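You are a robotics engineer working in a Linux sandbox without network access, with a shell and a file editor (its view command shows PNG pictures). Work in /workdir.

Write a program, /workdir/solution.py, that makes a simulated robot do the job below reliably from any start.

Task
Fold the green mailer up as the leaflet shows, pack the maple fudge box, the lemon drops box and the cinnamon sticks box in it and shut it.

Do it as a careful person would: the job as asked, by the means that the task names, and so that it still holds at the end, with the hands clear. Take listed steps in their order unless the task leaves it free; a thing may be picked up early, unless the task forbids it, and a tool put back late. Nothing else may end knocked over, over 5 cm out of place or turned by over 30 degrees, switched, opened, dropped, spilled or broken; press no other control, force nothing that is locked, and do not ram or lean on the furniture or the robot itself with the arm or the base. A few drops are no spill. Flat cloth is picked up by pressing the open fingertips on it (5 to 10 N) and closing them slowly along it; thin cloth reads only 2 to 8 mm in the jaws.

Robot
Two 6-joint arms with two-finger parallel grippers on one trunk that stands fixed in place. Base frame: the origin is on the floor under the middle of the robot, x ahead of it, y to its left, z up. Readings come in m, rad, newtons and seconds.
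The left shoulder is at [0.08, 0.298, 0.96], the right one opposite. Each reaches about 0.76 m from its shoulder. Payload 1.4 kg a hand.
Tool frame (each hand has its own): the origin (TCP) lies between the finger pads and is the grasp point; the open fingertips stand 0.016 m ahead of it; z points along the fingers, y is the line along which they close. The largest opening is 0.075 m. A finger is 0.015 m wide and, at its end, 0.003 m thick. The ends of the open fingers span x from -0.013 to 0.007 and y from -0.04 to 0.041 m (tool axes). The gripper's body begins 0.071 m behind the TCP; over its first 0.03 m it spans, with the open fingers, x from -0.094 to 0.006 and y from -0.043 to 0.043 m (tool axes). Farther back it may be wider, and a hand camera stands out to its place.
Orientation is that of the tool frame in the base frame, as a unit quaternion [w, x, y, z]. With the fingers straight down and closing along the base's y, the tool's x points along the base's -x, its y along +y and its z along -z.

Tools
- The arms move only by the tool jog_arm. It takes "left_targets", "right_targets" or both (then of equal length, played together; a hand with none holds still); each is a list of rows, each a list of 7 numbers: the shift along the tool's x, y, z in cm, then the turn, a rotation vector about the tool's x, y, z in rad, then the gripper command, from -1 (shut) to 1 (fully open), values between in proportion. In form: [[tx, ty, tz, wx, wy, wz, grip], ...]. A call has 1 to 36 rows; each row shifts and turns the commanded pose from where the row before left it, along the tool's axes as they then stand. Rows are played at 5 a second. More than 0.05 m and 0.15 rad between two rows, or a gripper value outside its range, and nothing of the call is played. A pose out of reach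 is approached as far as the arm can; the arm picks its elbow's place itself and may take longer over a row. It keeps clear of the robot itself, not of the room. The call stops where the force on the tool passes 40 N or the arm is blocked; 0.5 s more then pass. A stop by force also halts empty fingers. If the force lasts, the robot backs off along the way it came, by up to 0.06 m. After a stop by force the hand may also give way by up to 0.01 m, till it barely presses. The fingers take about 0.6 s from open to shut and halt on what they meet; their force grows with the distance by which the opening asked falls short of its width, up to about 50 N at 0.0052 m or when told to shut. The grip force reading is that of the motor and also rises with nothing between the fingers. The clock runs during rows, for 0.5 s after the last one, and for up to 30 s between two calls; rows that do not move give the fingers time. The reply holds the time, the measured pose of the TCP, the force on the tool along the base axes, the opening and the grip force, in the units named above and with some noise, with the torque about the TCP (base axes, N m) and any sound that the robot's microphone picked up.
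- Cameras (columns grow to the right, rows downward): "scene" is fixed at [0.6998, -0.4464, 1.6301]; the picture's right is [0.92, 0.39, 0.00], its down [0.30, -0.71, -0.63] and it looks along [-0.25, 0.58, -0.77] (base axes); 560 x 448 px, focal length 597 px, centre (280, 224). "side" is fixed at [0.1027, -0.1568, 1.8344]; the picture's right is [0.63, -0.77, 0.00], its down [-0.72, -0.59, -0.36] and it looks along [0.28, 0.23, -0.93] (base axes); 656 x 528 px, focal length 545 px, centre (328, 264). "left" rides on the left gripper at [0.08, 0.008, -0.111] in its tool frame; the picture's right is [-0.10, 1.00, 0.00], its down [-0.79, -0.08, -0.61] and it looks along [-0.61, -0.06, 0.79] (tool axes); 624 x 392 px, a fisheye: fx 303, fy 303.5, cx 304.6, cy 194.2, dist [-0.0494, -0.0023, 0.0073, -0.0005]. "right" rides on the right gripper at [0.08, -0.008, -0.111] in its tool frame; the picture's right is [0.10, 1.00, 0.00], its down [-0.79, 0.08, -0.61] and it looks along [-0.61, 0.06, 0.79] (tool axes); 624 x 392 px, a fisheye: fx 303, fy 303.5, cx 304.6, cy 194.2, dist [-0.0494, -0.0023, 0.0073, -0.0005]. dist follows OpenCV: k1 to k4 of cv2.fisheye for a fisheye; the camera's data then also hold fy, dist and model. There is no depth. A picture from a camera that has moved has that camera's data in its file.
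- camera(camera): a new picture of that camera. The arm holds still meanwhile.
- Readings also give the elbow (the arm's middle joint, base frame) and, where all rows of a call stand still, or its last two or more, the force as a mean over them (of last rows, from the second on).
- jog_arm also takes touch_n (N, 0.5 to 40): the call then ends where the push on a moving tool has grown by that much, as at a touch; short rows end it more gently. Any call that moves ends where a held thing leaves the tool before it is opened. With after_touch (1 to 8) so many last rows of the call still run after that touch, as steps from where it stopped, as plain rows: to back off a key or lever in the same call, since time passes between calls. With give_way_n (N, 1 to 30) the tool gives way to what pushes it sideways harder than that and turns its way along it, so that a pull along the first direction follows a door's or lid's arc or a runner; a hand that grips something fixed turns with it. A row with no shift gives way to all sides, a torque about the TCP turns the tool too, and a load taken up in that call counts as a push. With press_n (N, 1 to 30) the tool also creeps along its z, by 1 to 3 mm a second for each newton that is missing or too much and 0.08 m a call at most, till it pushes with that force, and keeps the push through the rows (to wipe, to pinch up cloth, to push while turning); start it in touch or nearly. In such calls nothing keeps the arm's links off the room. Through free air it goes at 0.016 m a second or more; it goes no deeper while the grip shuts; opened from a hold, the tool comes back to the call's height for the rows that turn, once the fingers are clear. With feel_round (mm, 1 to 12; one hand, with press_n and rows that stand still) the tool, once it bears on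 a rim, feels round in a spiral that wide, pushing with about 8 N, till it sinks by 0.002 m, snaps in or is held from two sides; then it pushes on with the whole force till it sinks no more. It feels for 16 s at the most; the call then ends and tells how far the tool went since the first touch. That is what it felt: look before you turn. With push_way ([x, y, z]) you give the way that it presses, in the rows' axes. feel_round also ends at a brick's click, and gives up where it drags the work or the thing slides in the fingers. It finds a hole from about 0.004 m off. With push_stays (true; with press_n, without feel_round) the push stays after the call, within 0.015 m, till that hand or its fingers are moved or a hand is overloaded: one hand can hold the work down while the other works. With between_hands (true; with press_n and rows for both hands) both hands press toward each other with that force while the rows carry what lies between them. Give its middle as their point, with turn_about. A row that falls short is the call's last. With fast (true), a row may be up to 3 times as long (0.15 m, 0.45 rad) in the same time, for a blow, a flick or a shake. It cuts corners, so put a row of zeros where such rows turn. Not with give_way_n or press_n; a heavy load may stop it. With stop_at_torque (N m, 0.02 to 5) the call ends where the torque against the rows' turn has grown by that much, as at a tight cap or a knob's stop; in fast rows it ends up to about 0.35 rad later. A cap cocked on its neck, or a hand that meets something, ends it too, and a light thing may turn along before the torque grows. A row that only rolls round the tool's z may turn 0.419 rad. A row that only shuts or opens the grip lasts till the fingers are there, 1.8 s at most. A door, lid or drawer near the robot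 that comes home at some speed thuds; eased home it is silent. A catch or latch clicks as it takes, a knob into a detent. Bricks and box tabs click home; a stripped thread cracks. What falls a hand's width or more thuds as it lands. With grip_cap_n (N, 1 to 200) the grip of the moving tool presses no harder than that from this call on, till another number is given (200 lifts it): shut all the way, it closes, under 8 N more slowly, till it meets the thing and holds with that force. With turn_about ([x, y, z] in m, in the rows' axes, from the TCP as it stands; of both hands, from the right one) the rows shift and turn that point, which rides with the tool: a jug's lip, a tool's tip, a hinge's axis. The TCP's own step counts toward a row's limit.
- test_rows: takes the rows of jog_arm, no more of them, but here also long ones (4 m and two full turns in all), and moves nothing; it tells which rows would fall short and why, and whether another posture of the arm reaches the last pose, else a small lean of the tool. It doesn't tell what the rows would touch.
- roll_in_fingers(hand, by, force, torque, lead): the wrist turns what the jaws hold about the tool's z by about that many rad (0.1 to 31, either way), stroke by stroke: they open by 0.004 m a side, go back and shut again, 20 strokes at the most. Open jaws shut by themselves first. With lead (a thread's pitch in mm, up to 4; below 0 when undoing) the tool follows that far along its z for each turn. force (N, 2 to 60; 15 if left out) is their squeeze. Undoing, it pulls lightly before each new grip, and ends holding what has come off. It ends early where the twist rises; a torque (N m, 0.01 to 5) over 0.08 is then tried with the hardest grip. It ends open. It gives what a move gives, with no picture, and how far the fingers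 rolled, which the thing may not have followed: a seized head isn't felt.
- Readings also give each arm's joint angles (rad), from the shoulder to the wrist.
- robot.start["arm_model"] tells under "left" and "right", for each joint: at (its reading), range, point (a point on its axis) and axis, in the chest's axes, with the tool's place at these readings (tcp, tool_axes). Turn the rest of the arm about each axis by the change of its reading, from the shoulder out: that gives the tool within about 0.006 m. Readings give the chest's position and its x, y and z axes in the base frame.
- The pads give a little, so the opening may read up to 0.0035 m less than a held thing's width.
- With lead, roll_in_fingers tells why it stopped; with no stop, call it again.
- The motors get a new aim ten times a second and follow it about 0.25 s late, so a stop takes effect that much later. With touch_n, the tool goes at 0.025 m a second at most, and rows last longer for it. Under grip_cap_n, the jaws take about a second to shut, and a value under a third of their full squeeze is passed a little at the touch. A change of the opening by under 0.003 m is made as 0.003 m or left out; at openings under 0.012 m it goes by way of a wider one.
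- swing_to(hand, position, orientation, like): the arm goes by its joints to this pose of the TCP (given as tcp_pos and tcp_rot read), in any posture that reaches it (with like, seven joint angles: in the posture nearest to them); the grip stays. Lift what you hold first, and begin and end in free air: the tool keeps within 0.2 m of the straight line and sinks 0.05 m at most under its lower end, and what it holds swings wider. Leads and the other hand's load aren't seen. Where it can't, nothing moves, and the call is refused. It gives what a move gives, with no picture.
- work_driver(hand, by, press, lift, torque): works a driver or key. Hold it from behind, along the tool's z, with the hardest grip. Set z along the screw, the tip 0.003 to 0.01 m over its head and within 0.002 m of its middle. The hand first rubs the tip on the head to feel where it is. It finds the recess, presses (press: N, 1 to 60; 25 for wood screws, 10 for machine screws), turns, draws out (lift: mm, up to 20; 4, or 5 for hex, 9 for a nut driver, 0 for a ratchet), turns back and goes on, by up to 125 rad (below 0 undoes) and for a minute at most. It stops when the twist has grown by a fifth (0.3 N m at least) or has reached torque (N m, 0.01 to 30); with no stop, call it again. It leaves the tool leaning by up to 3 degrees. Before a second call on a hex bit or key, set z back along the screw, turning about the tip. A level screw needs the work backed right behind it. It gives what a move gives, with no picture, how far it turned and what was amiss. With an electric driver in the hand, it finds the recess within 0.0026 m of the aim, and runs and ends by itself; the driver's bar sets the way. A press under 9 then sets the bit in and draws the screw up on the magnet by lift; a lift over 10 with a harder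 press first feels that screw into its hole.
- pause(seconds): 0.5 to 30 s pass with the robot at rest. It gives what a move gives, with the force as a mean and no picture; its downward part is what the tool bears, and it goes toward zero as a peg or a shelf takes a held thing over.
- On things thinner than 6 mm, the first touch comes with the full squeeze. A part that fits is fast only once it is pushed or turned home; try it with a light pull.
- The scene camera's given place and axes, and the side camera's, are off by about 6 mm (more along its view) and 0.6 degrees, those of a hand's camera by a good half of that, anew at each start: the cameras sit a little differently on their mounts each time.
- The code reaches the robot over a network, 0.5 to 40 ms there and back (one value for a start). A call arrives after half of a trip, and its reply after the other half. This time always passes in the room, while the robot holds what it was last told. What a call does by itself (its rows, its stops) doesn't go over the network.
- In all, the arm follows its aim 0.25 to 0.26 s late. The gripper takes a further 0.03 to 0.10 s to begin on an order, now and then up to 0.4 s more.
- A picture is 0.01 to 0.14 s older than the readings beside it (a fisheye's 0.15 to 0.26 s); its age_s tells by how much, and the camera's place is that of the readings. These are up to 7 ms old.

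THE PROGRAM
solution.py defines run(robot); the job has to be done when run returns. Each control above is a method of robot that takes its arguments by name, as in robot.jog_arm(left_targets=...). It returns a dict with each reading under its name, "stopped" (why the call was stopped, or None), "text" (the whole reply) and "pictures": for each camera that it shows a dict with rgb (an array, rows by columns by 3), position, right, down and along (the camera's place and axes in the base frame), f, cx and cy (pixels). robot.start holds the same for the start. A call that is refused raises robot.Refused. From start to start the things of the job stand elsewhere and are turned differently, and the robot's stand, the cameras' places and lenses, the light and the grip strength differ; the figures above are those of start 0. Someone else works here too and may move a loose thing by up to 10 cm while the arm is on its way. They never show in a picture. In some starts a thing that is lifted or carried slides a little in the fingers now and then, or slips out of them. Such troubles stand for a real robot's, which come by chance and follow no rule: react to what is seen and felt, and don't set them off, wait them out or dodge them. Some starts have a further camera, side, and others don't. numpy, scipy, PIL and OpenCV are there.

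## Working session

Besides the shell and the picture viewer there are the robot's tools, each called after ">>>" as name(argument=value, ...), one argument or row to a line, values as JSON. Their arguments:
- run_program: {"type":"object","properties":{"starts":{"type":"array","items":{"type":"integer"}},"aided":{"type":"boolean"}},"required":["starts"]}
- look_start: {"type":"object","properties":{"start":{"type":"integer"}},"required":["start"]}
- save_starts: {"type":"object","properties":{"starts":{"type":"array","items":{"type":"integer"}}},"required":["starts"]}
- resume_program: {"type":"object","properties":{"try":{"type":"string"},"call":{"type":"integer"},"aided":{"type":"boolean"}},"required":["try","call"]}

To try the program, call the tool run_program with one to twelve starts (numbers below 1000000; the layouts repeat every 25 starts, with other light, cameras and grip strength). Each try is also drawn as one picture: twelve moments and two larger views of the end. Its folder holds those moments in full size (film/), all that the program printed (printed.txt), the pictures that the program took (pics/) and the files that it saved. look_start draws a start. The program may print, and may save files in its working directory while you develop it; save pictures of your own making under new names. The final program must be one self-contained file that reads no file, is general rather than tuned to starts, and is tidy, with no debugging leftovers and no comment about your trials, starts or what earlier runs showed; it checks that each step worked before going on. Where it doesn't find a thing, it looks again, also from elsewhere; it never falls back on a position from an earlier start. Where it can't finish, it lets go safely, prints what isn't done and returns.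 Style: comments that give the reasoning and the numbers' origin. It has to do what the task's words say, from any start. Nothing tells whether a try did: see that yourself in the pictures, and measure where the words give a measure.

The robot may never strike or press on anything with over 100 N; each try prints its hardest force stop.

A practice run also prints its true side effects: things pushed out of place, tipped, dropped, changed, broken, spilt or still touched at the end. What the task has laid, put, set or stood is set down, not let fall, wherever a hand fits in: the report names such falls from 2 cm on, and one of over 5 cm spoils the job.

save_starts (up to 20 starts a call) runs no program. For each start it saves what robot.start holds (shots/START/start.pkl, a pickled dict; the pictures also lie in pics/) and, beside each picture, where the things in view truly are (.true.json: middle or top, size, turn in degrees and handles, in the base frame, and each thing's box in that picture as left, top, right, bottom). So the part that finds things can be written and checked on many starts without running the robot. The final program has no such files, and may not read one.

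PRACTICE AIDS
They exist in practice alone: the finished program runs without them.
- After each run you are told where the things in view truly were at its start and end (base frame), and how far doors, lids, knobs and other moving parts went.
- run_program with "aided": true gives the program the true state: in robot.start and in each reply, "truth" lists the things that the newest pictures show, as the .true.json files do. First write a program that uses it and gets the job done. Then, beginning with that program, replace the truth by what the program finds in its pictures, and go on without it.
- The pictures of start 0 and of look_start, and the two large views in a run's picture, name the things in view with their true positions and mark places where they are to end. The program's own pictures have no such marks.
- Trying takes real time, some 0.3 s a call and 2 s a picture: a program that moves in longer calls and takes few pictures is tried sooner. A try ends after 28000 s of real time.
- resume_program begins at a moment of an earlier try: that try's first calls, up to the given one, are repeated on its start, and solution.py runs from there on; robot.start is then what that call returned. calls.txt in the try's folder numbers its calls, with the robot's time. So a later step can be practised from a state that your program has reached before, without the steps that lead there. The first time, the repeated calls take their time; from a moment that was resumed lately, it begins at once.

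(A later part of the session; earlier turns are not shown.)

```bash
cd /workdir && ls && wc -l src/*.py && ls runs | tail -15
```

```text
T.pkl
cam.py
ed.py
feas.py
jt58.pkl
leaf.pkl
lib.py
lint.py
mk.sh
off.py
old
pics
runs
sheet.py
shots
slerp.py
solution.py
src
src_062
src_065
src_old1
start0
t1.py
t10.py
t11.py
t12.py
t13.py
t14.py
t15.py
t16.py
t17.py
t18.py
t19.py
t2.py
t20.py
t21.py
t22.py
t23.py
t24.py
t25.py
t26.py
t27.py
t28.py
t29.py
t3.py
t30.py
t4.py
t5.py
t6.out
t6.py
t6a.txt
t6b.out
t6b.txt
t7.py
t8.py
t9.py
top.py
tt.py
v
x_aid.py
x_aid2.py
x_p.py
x_run.py
   118 src/a_arm.py
   172 src/b_move.py
    52 src/c_shape.py
   116 src/d_mailer.py
   144 src/dbg.py
   331 src/e_plan.py
   409 src/f_see.py
   125 src/f_things.py
   117 src/g_act.py
   213 src/h_jobs.py
    87 src/i_pack.py
    78 src/j_shut.py
   145 src/k_folds.py
   189 src/l_watch.py
   310 src/m_hands.py
   131 src/n_job.py
  2737 total
063_start48
064_start28
065_start28
066_start28
066_start29
066_start30
066_start32
066_start33
066_start34
066_start36
066_start38
066_start40
066_start42
066_start43
066_start50
```

```bash
cd /workdir && cat src/m_hands.py
```

```text
# --------------------------------------------------------------- handiwork
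class Hands(Watcher):
    """How each kind of stroke is played."""

    def grab(self, stroke, force=None):
        """Takes hold of the mailer: by a wall, or by pressing flat card on the table."""
        *before, down = stroke.steps
        self.take(stroke)
        if down.shut:
            self.settle(stroke, before[0].but(point=0.75 * before[0].point + 0.25 * down.point), 0.003)
            self.follow(stroke, before[1:], 0.015)
            self.settle(stroke, before[1])
            self.follow(stroke, [down.but(force=0 * Z)], least=6, grip_cap_n=30)
            most = min(6, most_press(stroke.hand, stroke.joints(down)))
        else:
            self.follow(stroke, [down.but(force=0 * Z, point=down.point + 0.012 * Z)])
            self.settle(stroke, down.but(force=0 * Z, point=down.point + 0.012 * Z), 0.003)
            self.follow(stroke, [down.but(force=0 * Z, point=down.point - 0.002 * Z)])
            q = stroke.joints(down)
            most = min(24, 1.4 * most_press(stroke.hand, q), 2.6 / wrist_lever(stroke.hand, q))    # over 2.6 N m, the wrist counts as blocked
            self.eyes.flatten(down.point)
        self.holder = stroke
        for share in (1, 0.7):
            stroke.shift = -self.miss(stroke, down)
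            if self.follow(stroke, [down.but(force=-share * (most if force is None else force) * Z)], least=4):
                break
        self.note('hold', stroke, down)
        if self.arms[stroke.hand].width > WALL + 0.004 if down.shut else abs(self.miss(stroke, down)[2]) > 0.01:
            self.release()
            raise Failed('the hand has not got hold of the mailer')

    def release(self):
        if self.holder:
            stroke, self.holder = self.holder, None
            *before, down = stroke.steps
            if down.shut:
                self.leave_wall(stroke, down)
            else:
                self.follow(stroke, [down.but(force=0 * Z), *before], least=2)
                self.eyes.unflatten()

    def leave_wall(self, stroke, at):
        arm = self.arms[stroke.hand]
        arm.trim, stroke.shift = np.zeros(6), -self.miss(stroke, at)
        self.follow(stroke, [at.but(force=0 * Z, against=None)], least=2)
        p, R = arm.wanted
        self.move(stroke.hand, p, R, 0.032, least=4)
        self.move(stroke.hand, p + (TABLE + 0.125 - p[2]) * Z, step=0.02)

    def slide(self, stroke, places):
        """Moves the mailer over the table, by a wall or under two pressing fingertips."""
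        down, path = stroke.steps[-1], []
        self.grab(stroke, 0 if down.shut else 10)
        step = down.but(force=0 * Z, point=down.point + 0.002 * Z) if down.shut else down.but(force=-10 * Z)
        for stroke.place in places:
            path += self.path(stroke, [step], 1)[-1:]
        self.play({stroke.hand: path + path[-1:]})
        for _ in range(4):    # friction holds the soft arm back
            if np.linalg.norm(self.miss(stroke, step)[:2]) < 0.006:
                break
            stroke.shift = stroke.shift + 0.8 * self.miss(stroke, step) * [1, 1, 0]
            self.follow(stroke, [step], least=2)
        self.note('slid', stroke, step)
        stroke.shift = -self.miss(stroke, down)
        self.eyes.moved_to(stroke.place + stroke.shift * [1, 1, 0])
        self.release()

    def pinch_edge(self, stroke):
        """Sets one fingertip on the crease and shuts the other on the panel's edge."""
        wide = self.rolled(stroke, 0, FULL_OPEN, 0)
        hover = wide.but(point=wide.point + 0.008 * Z)
        self.take(stroke)
        self.settle(stroke, hover)
        self.aim(stroke)
        self.settle(stroke, hover)
        for _ in range(4):    # friction leads the tip astray on its way down, but alike each time
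            self.follow(stroke, [hover, wide.but(point=wide.point - 0.003 * Z)], 0.003)
            self.note('touch', stroke, wide)
            astray = self.miss(stroke, wide) * [1, 1, 0]
            if np.linalg.norm(astray) < 0.002:
                break
            stroke.shift = stroke.shift + 0.7 * astray
        stroke.shift = -self.miss(stroke, wide)
        # a torque sets the outer tip on the table for certain, which tells what level is; a smaller one keeps it there
        self.follow(stroke, [self.rolled(stroke, 0, FULL_OPEN, PINCH_PRESS, -0.9)] * 2, least=2)
        hinge, axes = unit(turn_of(stroke.steps[2].swing)), axes_of(stroke.place)
        felt = turn_of(axes.T @ self.arms[stroke.hand].pose()[1] @ stroke.R.T) @ hinge
        print('felt', round(felt / DEG, 1))    #D
        stroke.R = turn(np.clip(felt, -0.07, 0.07) * hinge) @ stroke.R
        stroke.shift = -self.miss(stroke, wide)
        pressed = self.rolled(stroke, 0, FULL_OPEN, PINCH_PRESS, -0.3)
        self.follow(stroke, [pressed], least=2)
        self.follow(stroke, [pressed.but(shut=True)], least=7, grip_cap_n=9)

    def rolled(self, stroke, angle, opening, force, torque=0.0, shut=False):
        """The pinch step with the hand rolled about the crease."""
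        hinge = unit(turn_of(stroke.steps[2].swing))
        return stroke.steps[1].but(opening=opening, swing=turn(angle * DEG * hinge), force=-force * Z, torque=torque * hinge, shut=shut)

    def roll(self, stroke, press, squeeze, least):
        """Rolls the pinched panel up, slowly at first, and holds it there while its crease sets."""
        arm = self.arms[stroke.hand]
        self.note('shut', stroke, self.rolled(stroke, 0, arm.width, 0))
        stroke.shift = -self.miss(stroke, self.rolled(stroke, 0, arm.width, 0))
        arc = [self.rolled(stroke, a, arm.width, np.interp(a, [8, 28], [press, 10]), 0.1, True)
               for a in np.r_[np.arange(2, 16, 2), np.linspace(16, PINCH_ROLL, 10)]]
        for part, cap in ((arc[:4], 9), (arc[4:8], squeeze), (arc[8:], squeeze), (arc[-1:] * 20, squeeze)):
            self.follow(stroke, part, grip_cap_n=cap)
            self.note('rolled', stroke, part[-1])
            if arm.width < least:
                stroke.shift = -self.miss(stroke, part[-1])
                opened = part[-1].but(force=0 * Z, torque=0 * Z, shut=False, opening=0.04)
                self.follow(stroke, [opened, opened.but(point=opened.point + 0.04 * Z)], 0.015, 3, grip_cap_n=200)
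                raise Failed('the edge has slipped out of the pinch')

    def pinch(self, stroke, squeeze=9):
        self.pinch_edge(stroke)
        self.roll(stroke, PINCH_PRESS, squeeze, 0.045)
        self.follow(stroke, [self.rolled(stroke, PINCH_ROLL, FULL_OPEN, 0)], least=3, grip_cap_n=200)
        self.follow(stroke, stroke.steps[-1:])

    def pinch_ear(self, stroke):
        self.pinch(stroke, 18)    # the ear has to lift its wall, and the back one the whole lid

    def raise_front(self, stroke):
        """Pinches and rolls until the wall stands so steep that the shutting jaws slide it up and take it by its faces; then folds it over."""
        arm, (*_, over, away) = self.arms[stroke.hand], stroke.steps
        self.pinch_edge(stroke)
        for _ in range(4):
            self.roll(stroke, 14, 9, CARD / 2)
            width = arm.width
            slope = np.arccos(min(1, width / 0.069)) / DEG    # of the panel in the jaws
            back, wide = kept(slope + PINCH_ROLL) - slope, min(FULL_OPEN, width + 0.008)
            self.follow(stroke, [self.rolled(stroke, a, width, 10, shut=True) for a in np.linspace(PINCH_ROLL, back, 6)])
            self.follow(stroke, [self.rolled(stroke, back, wide, 10), self.rolled(stroke, 0, wide, 10, 0.1)], least=3)
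            goal = arm.width
            while 0 < goal and arm.width < goal + 0.004:
                goal = max(0.0, arm.width - 0.012)
                self.follow(stroke, [self.rolled(stroke, 0, o, 12, 0.1) for o in (arm.width / 2 + goal / 2, goal, goal)])
            if arm.width < CARD / 2:
                break
            if arm.width < 0.008:
                upright, *arc = (self.rolled(stroke, a, CARD, 8, shut=True).but(point=over.point) for a in np.linspace(0, OVER_ROLL, 5))
                self.note('faces', stroke, upright)
                stroke.shift = -self.miss(stroke, upright)
                self.follow(stroke, arc, least=2)
                self.wait(4)
                self.note('over', stroke, over)
                self.follow(stroke, [*arc[-2::-1], upright])
                break
        self.follow(stroke, [away.but(back=0, opening=max(away.opening, min(FULL_OPEN, arm.width + 0.01)))], least=4, grip_cap_n=200)
        self.follow(stroke, [away.but(opening=arm.opening)], 0.02)

    def bear(self, stroke, arc, most):
        """Follows an arc under load and holds its end for as long as a crease takes to set."""
        arm = self.arms[stroke.hand]
        free = arm.trim
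        self.advance(stroke, arc, most)
        for k in range(8):
            self.track(stroke, arc[-1:], most=most)
            self.wait(0.5)
            if k >= 3 and np.linalg.norm(self.miss(stroke, arc[-1])) < 0.004:
                break
        self.note(f'peak{k}', stroke, arc[-1])
        self.wait(2)
        arm.trim = free

    def push(self, stroke, most=1.5):
        _, start, *arc, ease, rest, end, away = stroke.steps
        self.take(stroke)
        self.settle(stroke, start, 0.003)
        self.bear(stroke, arc, most)
        self.follow(stroke, [ease, rest, end])
        self.follow(stroke, [away], 0.02)

    def swing(self, stroke, most=1.0):
        _, start, grip, *arc, ease, rest, opened, away = stroke.steps
        self.take(stroke)
        self.settle(stroke, start, 0.003)
        self.follow(stroke, [grip], least=5, grip_cap_n=200)
        self.note('grip', stroke, grip)
        self.bear(stroke, arc, most)
        self.follow(stroke, [ease, rest])
        self.follow(stroke, [opened, away], least=4)

    def push_over(self, stroke):
        self.push(stroke, 2.5)    # near flat, a wall takes about 0.9 N m

    def swing_over(self, stroke):
        self.swing(stroke, 2.5)

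    def nudge(self, stroke):
        _, start, *arc, end, away = stroke.steps
        self.take(stroke)
        self.settle(stroke, start, 0.003)
        self.advance(stroke, arc)
        self.note('nudged', stroke, arc[-1])
        self.follow(stroke, [end, away], 0.012)

    def roll_strip(self, stroke):
        """Rolls a side strip up over the ears and presses it home."""
        _, down, start, *arc, _ = stroke.steps
        arm = self.arms[stroke.hand]
        self.take(stroke)
        self.follow(stroke, [start])
        if down.force.any():    # the gap under the strip is narrow, so the height is taken from the table itself
            self.follow(stroke, [down], least=4)
            stroke.shift = (finger_points(*arm.pose(), arm.width)[:, 2].min() - TABLE) * Z
            print('table', stroke.shift[2].round(4))    #D
        self.settle(stroke, start)
        held = self.arms[self.holder.hand].pose()[0]
        for part, seconds in ((arc[:3], 0.5), (arc[3:7], 3), (arc[7:10], 0.5), (arc[10:], 0.5)):
            stroke.shift[:2] = (self.arms[self.holder.hand].pose()[0] - held)[:2]    # the holding arm gives way, and the mailer with it
            self.advance(stroke, part, grip_cap_n=40)
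            self.wait(seconds)
        shut, tries = arc[-1].but(shut=True), 3
        for _ in range(8):    # the inner wall's edge may catch on the floor; each squeeze gets it further
            self.follow(stroke, [shut], least=6, grip_cap_n=40)
            self.note('shut', stroke, shut)
            tries -= arm.width < WALL + 0.002
            if arm.width < WALL - 0.004 or arm.width < WALL + 0.002 and (self.latch(stroke, shut) or not tries):
                break
            arm.trim = np.zeros(6)
            self.follow(stroke, [arc[-3].but(point=arc[-3].point - 0.008 * Z)], least=5)
            self.track(stroke, arc[-2:], 0.008, grip_cap_n=40)
        self.leave_wall(stroke, shut)

    def latch(self, stroke, shut):
        """Sliding down the wall in a light grip, the inner finger drags the two tabs into their slots; each clicks."""
        goal = self.clicks + 2
        self.follow(stroke, [shut.but(shut=False, opening=WALL + 0.006)], least=3)
        self.follow(stroke, [shut], least=7, grip_cap_n=14)
        for depth in np.arange(0.006, 0.028, 0.003):
            if self.clicks >= goal or not self.track(stroke, [shut.but(point=shut.point - depth * Z, force=-4 * Z)], most=2):
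                break
        self.note(f'down{depth*1000:.0f} clicks {self.clicks-goal+2} g {self.reply[stroke.hand+"_grip_force"]}', stroke, shut)
        return self.clicks >= goal

    def shut(self, stroke):
        _, start, *arc, away = stroke.steps
        arm = self.arms[stroke.hand]
        self.take(stroke)
        self.settle(stroke, start, 0.003)
        free = arm.trim
        self.advance(stroke, arc, lag=0.02)
        self.wait(4)
        self.note('pressed', stroke, arc[-1])
        arm.trim = free
        self.follow(stroke, [away])

    def lift_box(self, stroke, box):
        above, low = stroke.steps
        arm = self.arms[stroke.hand]
        self.begin(stroke)
        self.aim_at(box, stroke)
        self.settle(stroke, low.but(point=low.point + 0.02 * Z))
        self.follow(stroke, [low.but(point=low.point - (GRIP_HEIGHT + 0.003) * Z, force=-2 * Z)], 0.004)
        self.note('touch', stroke, low)
        stroke.shift = (finger_points(*arm.pose(), arm.width)[:, 2].min() - box.bottom) * Z
        self.settle(stroke, low)
        self.follow(stroke, [low.but(shut=True)], least=6, grip_cap_n=20)
        self.note('shut', stroke, low)
        held = abs(arm.width - box.width) < 0.006
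        self.follow(stroke, [low.but(shut=held)] * (1 if held else 3) + [above.but(shut=held)], 0.012)
        self.holds(arm, box)
        arm.carried = box.points @ stroke.R + stroke.tip
        del self.room.blocks[box.name]

    def holds(self, arm, box):
        if abs(arm.width - box.width) > 0.006:
            raise Failed('it is not in the jaws')

    def unload(self, stroke, box):
        """After trouble, a box that is still in the jaws goes back to where this stroke took it."""
        arm = self.arms[stroke.hand]
        if arm.carried is not None and abs(arm.width - box.width) < 0.006:
            stroke.shift = np.zeros(3)
            self.set_box(stroke, box)
        elif arm.carried is not None:
            p, R = arm.pose()
            box.place, arm.carried = np.r_[p[:2], box.place[2]], None

    def set_box(self, stroke, box):
        arm, free = self.arms[stroke.hand], stroke.steps
        *above, low = stroke.steps = [step.but(shut=True) for step in free]
        self.begin(stroke)
        if low.mailer:
            self.aim(stroke)
        self.settle(stroke, above[0])
        self.holds(arm, box)
        self.track(stroke, [*above[1:], low.but(point=low.point + 0.006 * Z)], 0.01, 3)
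        self.follow(stroke, [low.but(point=low.point - 0.004 * Z, force=-2 * Z)], 0.004, 3)
        self.note('down', stroke, low)
        stroke.shift, arm.trim, arm.carried = -self.miss(stroke, low), np.zeros(6), None
        self.follow(stroke, [low], least=2)
        self.follow(stroke, [free[-1]], least=4)
        self.follow(stroke, free[-2::-1], 0.012)
        self.put(box, np.r_[to_room(stroke.place, low.point)[:2], stroke.place[2]])

    def lower_load(self, hand):
        """Sets a box that is still in the jaws down on whatever lies under it."""
        arm = self.arms[hand]
        if arm.carried is not None:
            p, R = arm.pose()
            self.move(hand, p + (TABLE - (p + arm.carried @ R.T)[:, 2].min()) * Z, R, step=0.005, touch_n=6)
            self.move(hand, opening=FULL_OPEN, least=4)
            self.move(hand, p + 0.02 * Z, R, step=0.01)
            arm.carried = None
```

```bash
cd /workdir && cat src/n_job.py; cat src/k_folds.py
```

```text
# ------------------------------------------------------------------ the job
class Packer(Hands):
    def relocate(self, search, things):
        """Slides the mailer to the first place that a search offers and to which there is a way."""
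        for _ in range(4):
            self.release()
            plans = (plan_slide(self.room, self.mailer, place) for place in search(self.room, self.mailer, things))
            legs = next((legs for legs in plans if legs is not None), None)
            if legs is None:
                break
            print('relocate', [(s.hand, *way[-1][:2].round(3).tolist(), round(way[-1][2] / DEG)) for s, way in legs])    #D
            try:
                for stroke, way in legs:
                    self.slide(stroke, way)
                    self.inspect(stroke.hand, {})
                return True
            except Failed as trouble:
                print(f'While moving the mailer: {trouble}.')
                self.release()
                self.inspect(stroke.hand, {})
        return False

    def make_room_for(self, folds):
        """One place for all these folds if there is any, else one for the first few."""
        if not any(self.relocate(folding_places, folds[:n]) for n in sorted({len(folds), (len(folds) + 1) // 2, 1})[::-1]):
            raise NoPlace(f'there is no place at which the {folds[0].name} can be folded')

    def ready(self, fold):
        """Gives a stroke for a fold, if there is one here; the other hand then holds the mailer, if that is needed."""
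        place, shape = self.mailer.place, self.mailer.placed()
        if self.holder and fold.holds and other(self.holder.hand) in fold.hands:
            rest = self.bulk(self.holder.hand)
            for stroke in best_strokes(self.room, fold.jobs(shape), other(self.holder.hand), place, rest, 3):
                if apart(stroke.bulk(), rest) > 0.012:
                    return stroke
        self.release()
        shape = self.mailer.placed()
        _, stroke, hold = best_pair(self.room, fold.jobs(shape), fold.holds and fold.holds(shape), place, fold.hands)
        if hold:
            self.park(stroke.hand)
            self.grab(hold)
        return stroke

    def make(self, fold, later):
        for _ in range(6):
            if fold.done(self.mailer):
                return
            stroke, result = None, {}
            try:
                stroke = self.ready(fold)
                if not stroke:
                    self.make_room_for([fold, *later])
                    continue
                print(f'--- {fold.name} {fold.act} {stroke.hand} {stroke.score * 1000:.0f}')    #D
                result = fold.result
                getattr(self, fold.act)(stroke)
            except NoPlace:
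                raise
            except Failed as trouble:
                print(f'While folding the {fold.name}: {trouble}.')
                result = {} if isinstance(trouble, Moved) else result
            self.inspect(stroke.hand if stroke else self.free_hands()[0], result)
            if fold.locks and fold.done(self.mailer):
                self.eyes.expect(fold.result, 1)
        if not fold.done(self.mailer):
            raise Failed(f'the {fold.name} does not stay folded')

    def fold_all(self, folds):
        self.make_room_for(folds)
        for k, fold in enumerate(folds):
            self.make(fold, folds[k + 1:])
        self.release()

    def pack(self, box, level):
        for _ in range(7):
            plan = Transfer(self.mailer, box, level).plan(self.room, self.mailer)
            if not plan:
                if not self.relocate(packing_places, self.boxes):
                    break
                continue
            fetch, put, _ = plan
            print(f'--- {box.name} {plan[0].hand} {plan[0].score * 1000:.0f}', plan[2])    #D
            try:
                self.lift_box(fetch, box)
                self.set_box(put, box)
            except Failed as trouble:
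                print(f'While packing the {box.name} box: {trouble}.')
                self.unload(fetch, box)
                self.inspect(fetch.hand, {})
            self.locate(box)
            if box.packed:
                return
        raise Failed(f'the {box.name} box is not in the mailer')

    def pack_all(self):
        self.relocate(packing_places, self.boxes)
        for level, box in enumerate(self.boxes):
            self.pack(box, level)

    def shut_lid(self):
        self.fold_all(LID)
        for hand in HANDS:
            self.park(hand)
        self.wait(3)    # a lid that is not held by its tuck comes up again
        self.inspect(HANDS[0], {'lid': self.mailer.angle('lid')})
        self.make(LID[-1], [])

    def hands_off(self):
        """Lets go of everything and takes both hands away."""
        for act in (self.release, *(functools.partial(step, hand) for step in (self.lower_load, self.park) for hand in HANDS)):
            try:
                act()
            except Failed as trouble:
                print(f'While taking the hands away: {trouble}.')


def run(robot):
    packer = Packer(robot)
    steps = [('finding the things', packer.survey), ('calibrating the hands', packer.calibrate),
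             ('raising the front wall', lambda: packer.fold_all(FRONT)), ('folding the walls', lambda: packer.fold_all(WALLS)),
             ('folding the right side', lambda: packer.fold_all(RIGHT_SIDE)), ('packing the boxes', packer.pack_all), ('shutting the lid', packer.shut_lid)]
    try:
        while steps:
            steps[0][1]()
            del steps[0]
        print('The mailer is folded, packed and shut.')
    except Failed as trouble:
        print(f'Stopped, since {trouble}. Not done: {", ".join(name for name, _ in steps)}.')
    packer.hands_off()


# --------------------------------------------------- the folds, in their order
class Fold:
    """The work on one crease: its strokes, how they are played, the angles that they leave and the least that will do."""

    def __init__(self, name, least, act, jobs, result, holds=None, hands=HANDS, locks=False):
        self.name, self.least, self.act, self.jobs = name, least, act, jobs
        self.result, self.holds, self.hands, self.locks = result, holds, hands, locks

    def done(self, mailer):
        return mailer.angle(self.name) >= self.least


def strip_holds(m):
    return hold_jobs(m, -1) + hold_jobs(m, 1)


def strip_pinch(side):
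    strip = [f'{part} {side}' for part in ('inner', 'top', 'outer')]
    return Fold(strip[0], 12, 'pinch', lambda m: pinch_jobs(m, strip[0], [(SIDES[side] * 171.5, 0)], (*strip, 'table')), {strip[0]: 22})


def both_ears(wall, angle):
    return {f'{wall} ear {side}': angle for side in SIDES}


def ear_folds(side, holds, hand):
    return [Fold(name, 78, 'push', lambda m, name=name: ear_jobs(m, name, 152), {name: 87}, holds, [hand])
            for name in (f'back ear {side}', f'front ear {side}')]


def strip_fold(side, holds, hand):
    result = {f'outer {side}': 90, f'top {side}': 79, f'inner {side}': 101, f'front ear {side}': 90, f'back ear {side}': 90, 'front': 89, 'back': 89}
    return Fold(f'outer {side}', 85, 'roll_strip', lambda m: strip_jobs(m, side), result, holds, [hand], locks=True)


def wing_fold(side, hand):
    """Under 92 degrees, a wing comes down on top of the side wall."""
    return Fold('wing ' + side, 92, 'push', lambda m: wing_jobs(m, side, 158), {'wing ' + side: 98}, handle_jobs, [hand])


BESIDE_FRONT = ('front ear L', 'front ear R', 'outer L', 'outer R', 'floor', 'front', 'table')
BESIDE_BACK = ('back ear L', 'back ear R', 'wing L', 'wing R', 'outer L', 'outer R', 'back', 'table')
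# A wall is first raised by an ear: there, both fingertips find an edge.
FRONT = [Fold('front', 12, 'pinch_ear', lambda m: pinch_jobs(m, 'front', [(-108, -55), (108, -55)], BESIDE_FRONT), {'front': 20}),
         Fold('front', 55, 'raise_front', lambda m: pinch_jobs(m, 'front', [(x, -57.5) for x in (-70, -30, 30, 70)], BESIDE_FRONT, True), {'front': 73})]
# The strips' ends are pinched up first, while nothing stands in the hand's way. Where a wall
# is folded nearly flat, its ears meet the side strips and are bent back.
WALLS = [strip_pinch('L'), strip_pinch('R'),
         Fold('back', 12, 'pinch_ear', lambda m: pinch_jobs(m, 'back', [(-108, 55), (108, 55)], BESIDE_BACK), {'back': 19}),
         Fold('back', 50, 'swing', lambda m: back_jobs(m, 128), {'back': 66, 'lid': 0}, strip_holds),
         Fold('back', 84, 'swing_over', lambda m: lid_jobs(m, 154), {'back': 91, 'lid': -31, **both_ears('back', -39)}, strip_holds, ['left']),
         Fold('front', 84, 'push_over', lambda m: front_jobs(m, 155), {'front': 93, **both_ears('front', -37)}, strip_holds, ['left']),
         *ear_folds('L', strip_holds, 'left'),
         *(Fold(wall, 86, 'nudge', lambda m, wall=wall: nudge_jobs(m, wall), {wall: 91}, strip_holds, ['left']) for wall in ('back', 'front')),
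         strip_fold('L', strip_holds, 'left')]
RIGHT_SIDE = [*ear_folds('R', side_wall_jobs, 'right'), strip_fold('R', side_wall_jobs, 'right')]
# The tuck flap is only half folded: its spring is what holds the lid shut.
LID = [Fold('tuck', 55, 'swing', lambda m: tuck_jobs(m, 118), {'tuck': 69, 'lid': -38}, handle_jobs),
       wing_fold('L', 'left'), wing_fold('R', 'right'),
       Fold('lid', 85, 'shut', shut_jobs, {'lid': 91, 'tuck': 90, 'wing L': 95, 'wing R': 95})]


# ---------------------------------------------------------- where to work
def places_near(room, mailer, step, angle):
    """Free places for the mailer, and what it costs to go there. Little else stands on the table."""
    step, yaws = (step, np.arange(-88, 89, angle) * DEG) if mailer.angle('front') >= 50 else (step / 3, [0])
    shifts = np.arange(-0.24, 0.241, step)
    moves = np.array(list(itertools.product(shifts, shifts, yaws)))
    places = mailer.place + moves
    reach = np.min([np.linalg.norm(places[:, :2] - base[:2], axis=1) for base in BASE.values()], 0)
    places = places[(reach < 0.5) & (places[:, 0] > 0.2) & (np.linalg.norm(places[:, :2] - room.cleared[:2], axis=1) < 0.26)]
    places = np.vstack([mailer.place, places[room.fits(mailer, places) > min(0, room.fits(mailer, mailer.place[None])[0])]])
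    moves = np.abs(places - mailer.place)
    return places, 0.01 * np.linalg.norm(moves * [1, 1, 0.15], axis=1) + 0.002 * moves.any(1)


def top_rank(room, jobs, hand, places):
    return np.max([job.rank(room, hand, places, care=0.6).max(1, initial=-1) for job in jobs], 0)


def folding_places(room, mailer, folds):
    """Places at which all these folds can be made, the roomiest first."""
    places, cost = places_near(room, mailer, 0.02, 8)
    shape, tasks = mailer.placed(), []
    for fold in folds:
        tasks.append((fold.jobs(shape), fold.holds and fold.holds(shape), fold.hands))
        shape = shape.bent(fold.result)
    for jobs, _, hands in sorted(tasks, key=lambda task: sum(job.spare.size * len(job.steps) for job in task[0])):
        score = np.max([top_rank(room, jobs, hand, places) for hand in hands], 0)
        places, cost = (a[score > -1] for a in (places, cost + score.max(initial=0) - score))
    for place in places[np.argsort(cost)][:40]:
        if all(best_pair(room, jobs, holds, place, hands)[1] for jobs, holds, hands in tasks if holds):
            yield place


def packing_places(room, mailer, boxes):
    """Places at which the boxes still outside can be packed, with as few as can be put down on the way."""
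    places, cost = places_near(room, mailer, 0.04, 22)
    transfers = [Transfer(mailer, box, level) for level, box in enumerate(boxes) if not box.packed]
    found = []
    for place, price in zip(places[np.argsort(cost)], np.sort(cost)):
        if len(found) > 5 and price > min(total for total, _ in found):
            break
        for transfer in transfers[::-1]:
            price += transfer.price(room, mailer.placed(place))
            if price > 1:
                break
        else:
            found.append((price, place))
    for _, place in sorted(found, key=lambda pair: pair[0]):
        if all(transfer.plan(room, mailer.placed(place)) for transfer in transfers):
            yield place


def free_ways(room, mailer, goal):
    """Short and roomy ways for the mailer: straight, or a shift, the turn and another shift."""
    start = mailer.place
    spots = np.vstack([start[:2], goal[:2], (start + goal)[:2] / 2 + np.mgrid[-5:6, -5:6].reshape(2, -1).T * 0.02])
    need, found = min(-0.008, room.fits(mailer, start[None])[0] - 0.002), []    # on the way, the card may use up its margin
    for corners in [[start, goal]] + [[start, np.r_[spot, start[2]], np.r_[spot, goal[2]], goal] for spot in spots]:
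        way = np.vstack([start] + [np.linspace(a, b, 1 + int(np.ceil(np.abs((b - a) / [0.012, 0.012, 0.06]).max())))[1:] for a, b in zip(corners, corners[1:])])
        if room.fits(mailer, way[::4]).min() > need and (spare := room.fits(mailer, way)).min() > need:
            found.append((len(way) + 500 * np.maximum(0.01 - spare, 0).sum(), way))
    return [way for _, way in sorted(found, key=lambda pair: pair[0])[:4]]


def plan_slide(room, mailer, goal):
    """Grips that take the mailer to a place, one after the other, each with the places that it passes."""
    if np.all(goal == mailer.place):
        return []
    jobs = [job for job in handle_jobs(mailer.placed()) if len(job.kept)]
    for way in free_ways(room, mailer, goal):
        ranks, legs, at = [(job, hand, job.rank(room, hand, way)) for job in jobs for hand in HANDS], [], 0
        while ranks and at < len(way) - 1:
            count, score, k, job, hand = max(((np.sum(worst > -1), worst[worst > -1].min(initial=1), k, job, hand) for job, hand, rank in ranks
                                              for k, worst in enumerate(np.minimum.accumulate(rank[at:]).T)), key=lambda found: found[:2])
            if count < 2:
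                break
            legs.append((Stroke(job, hand, k, score, way[at]), way[at + 1:at + count]))
            at += count - 1
        if at == len(way) - 1:
            return legs
    return None
```

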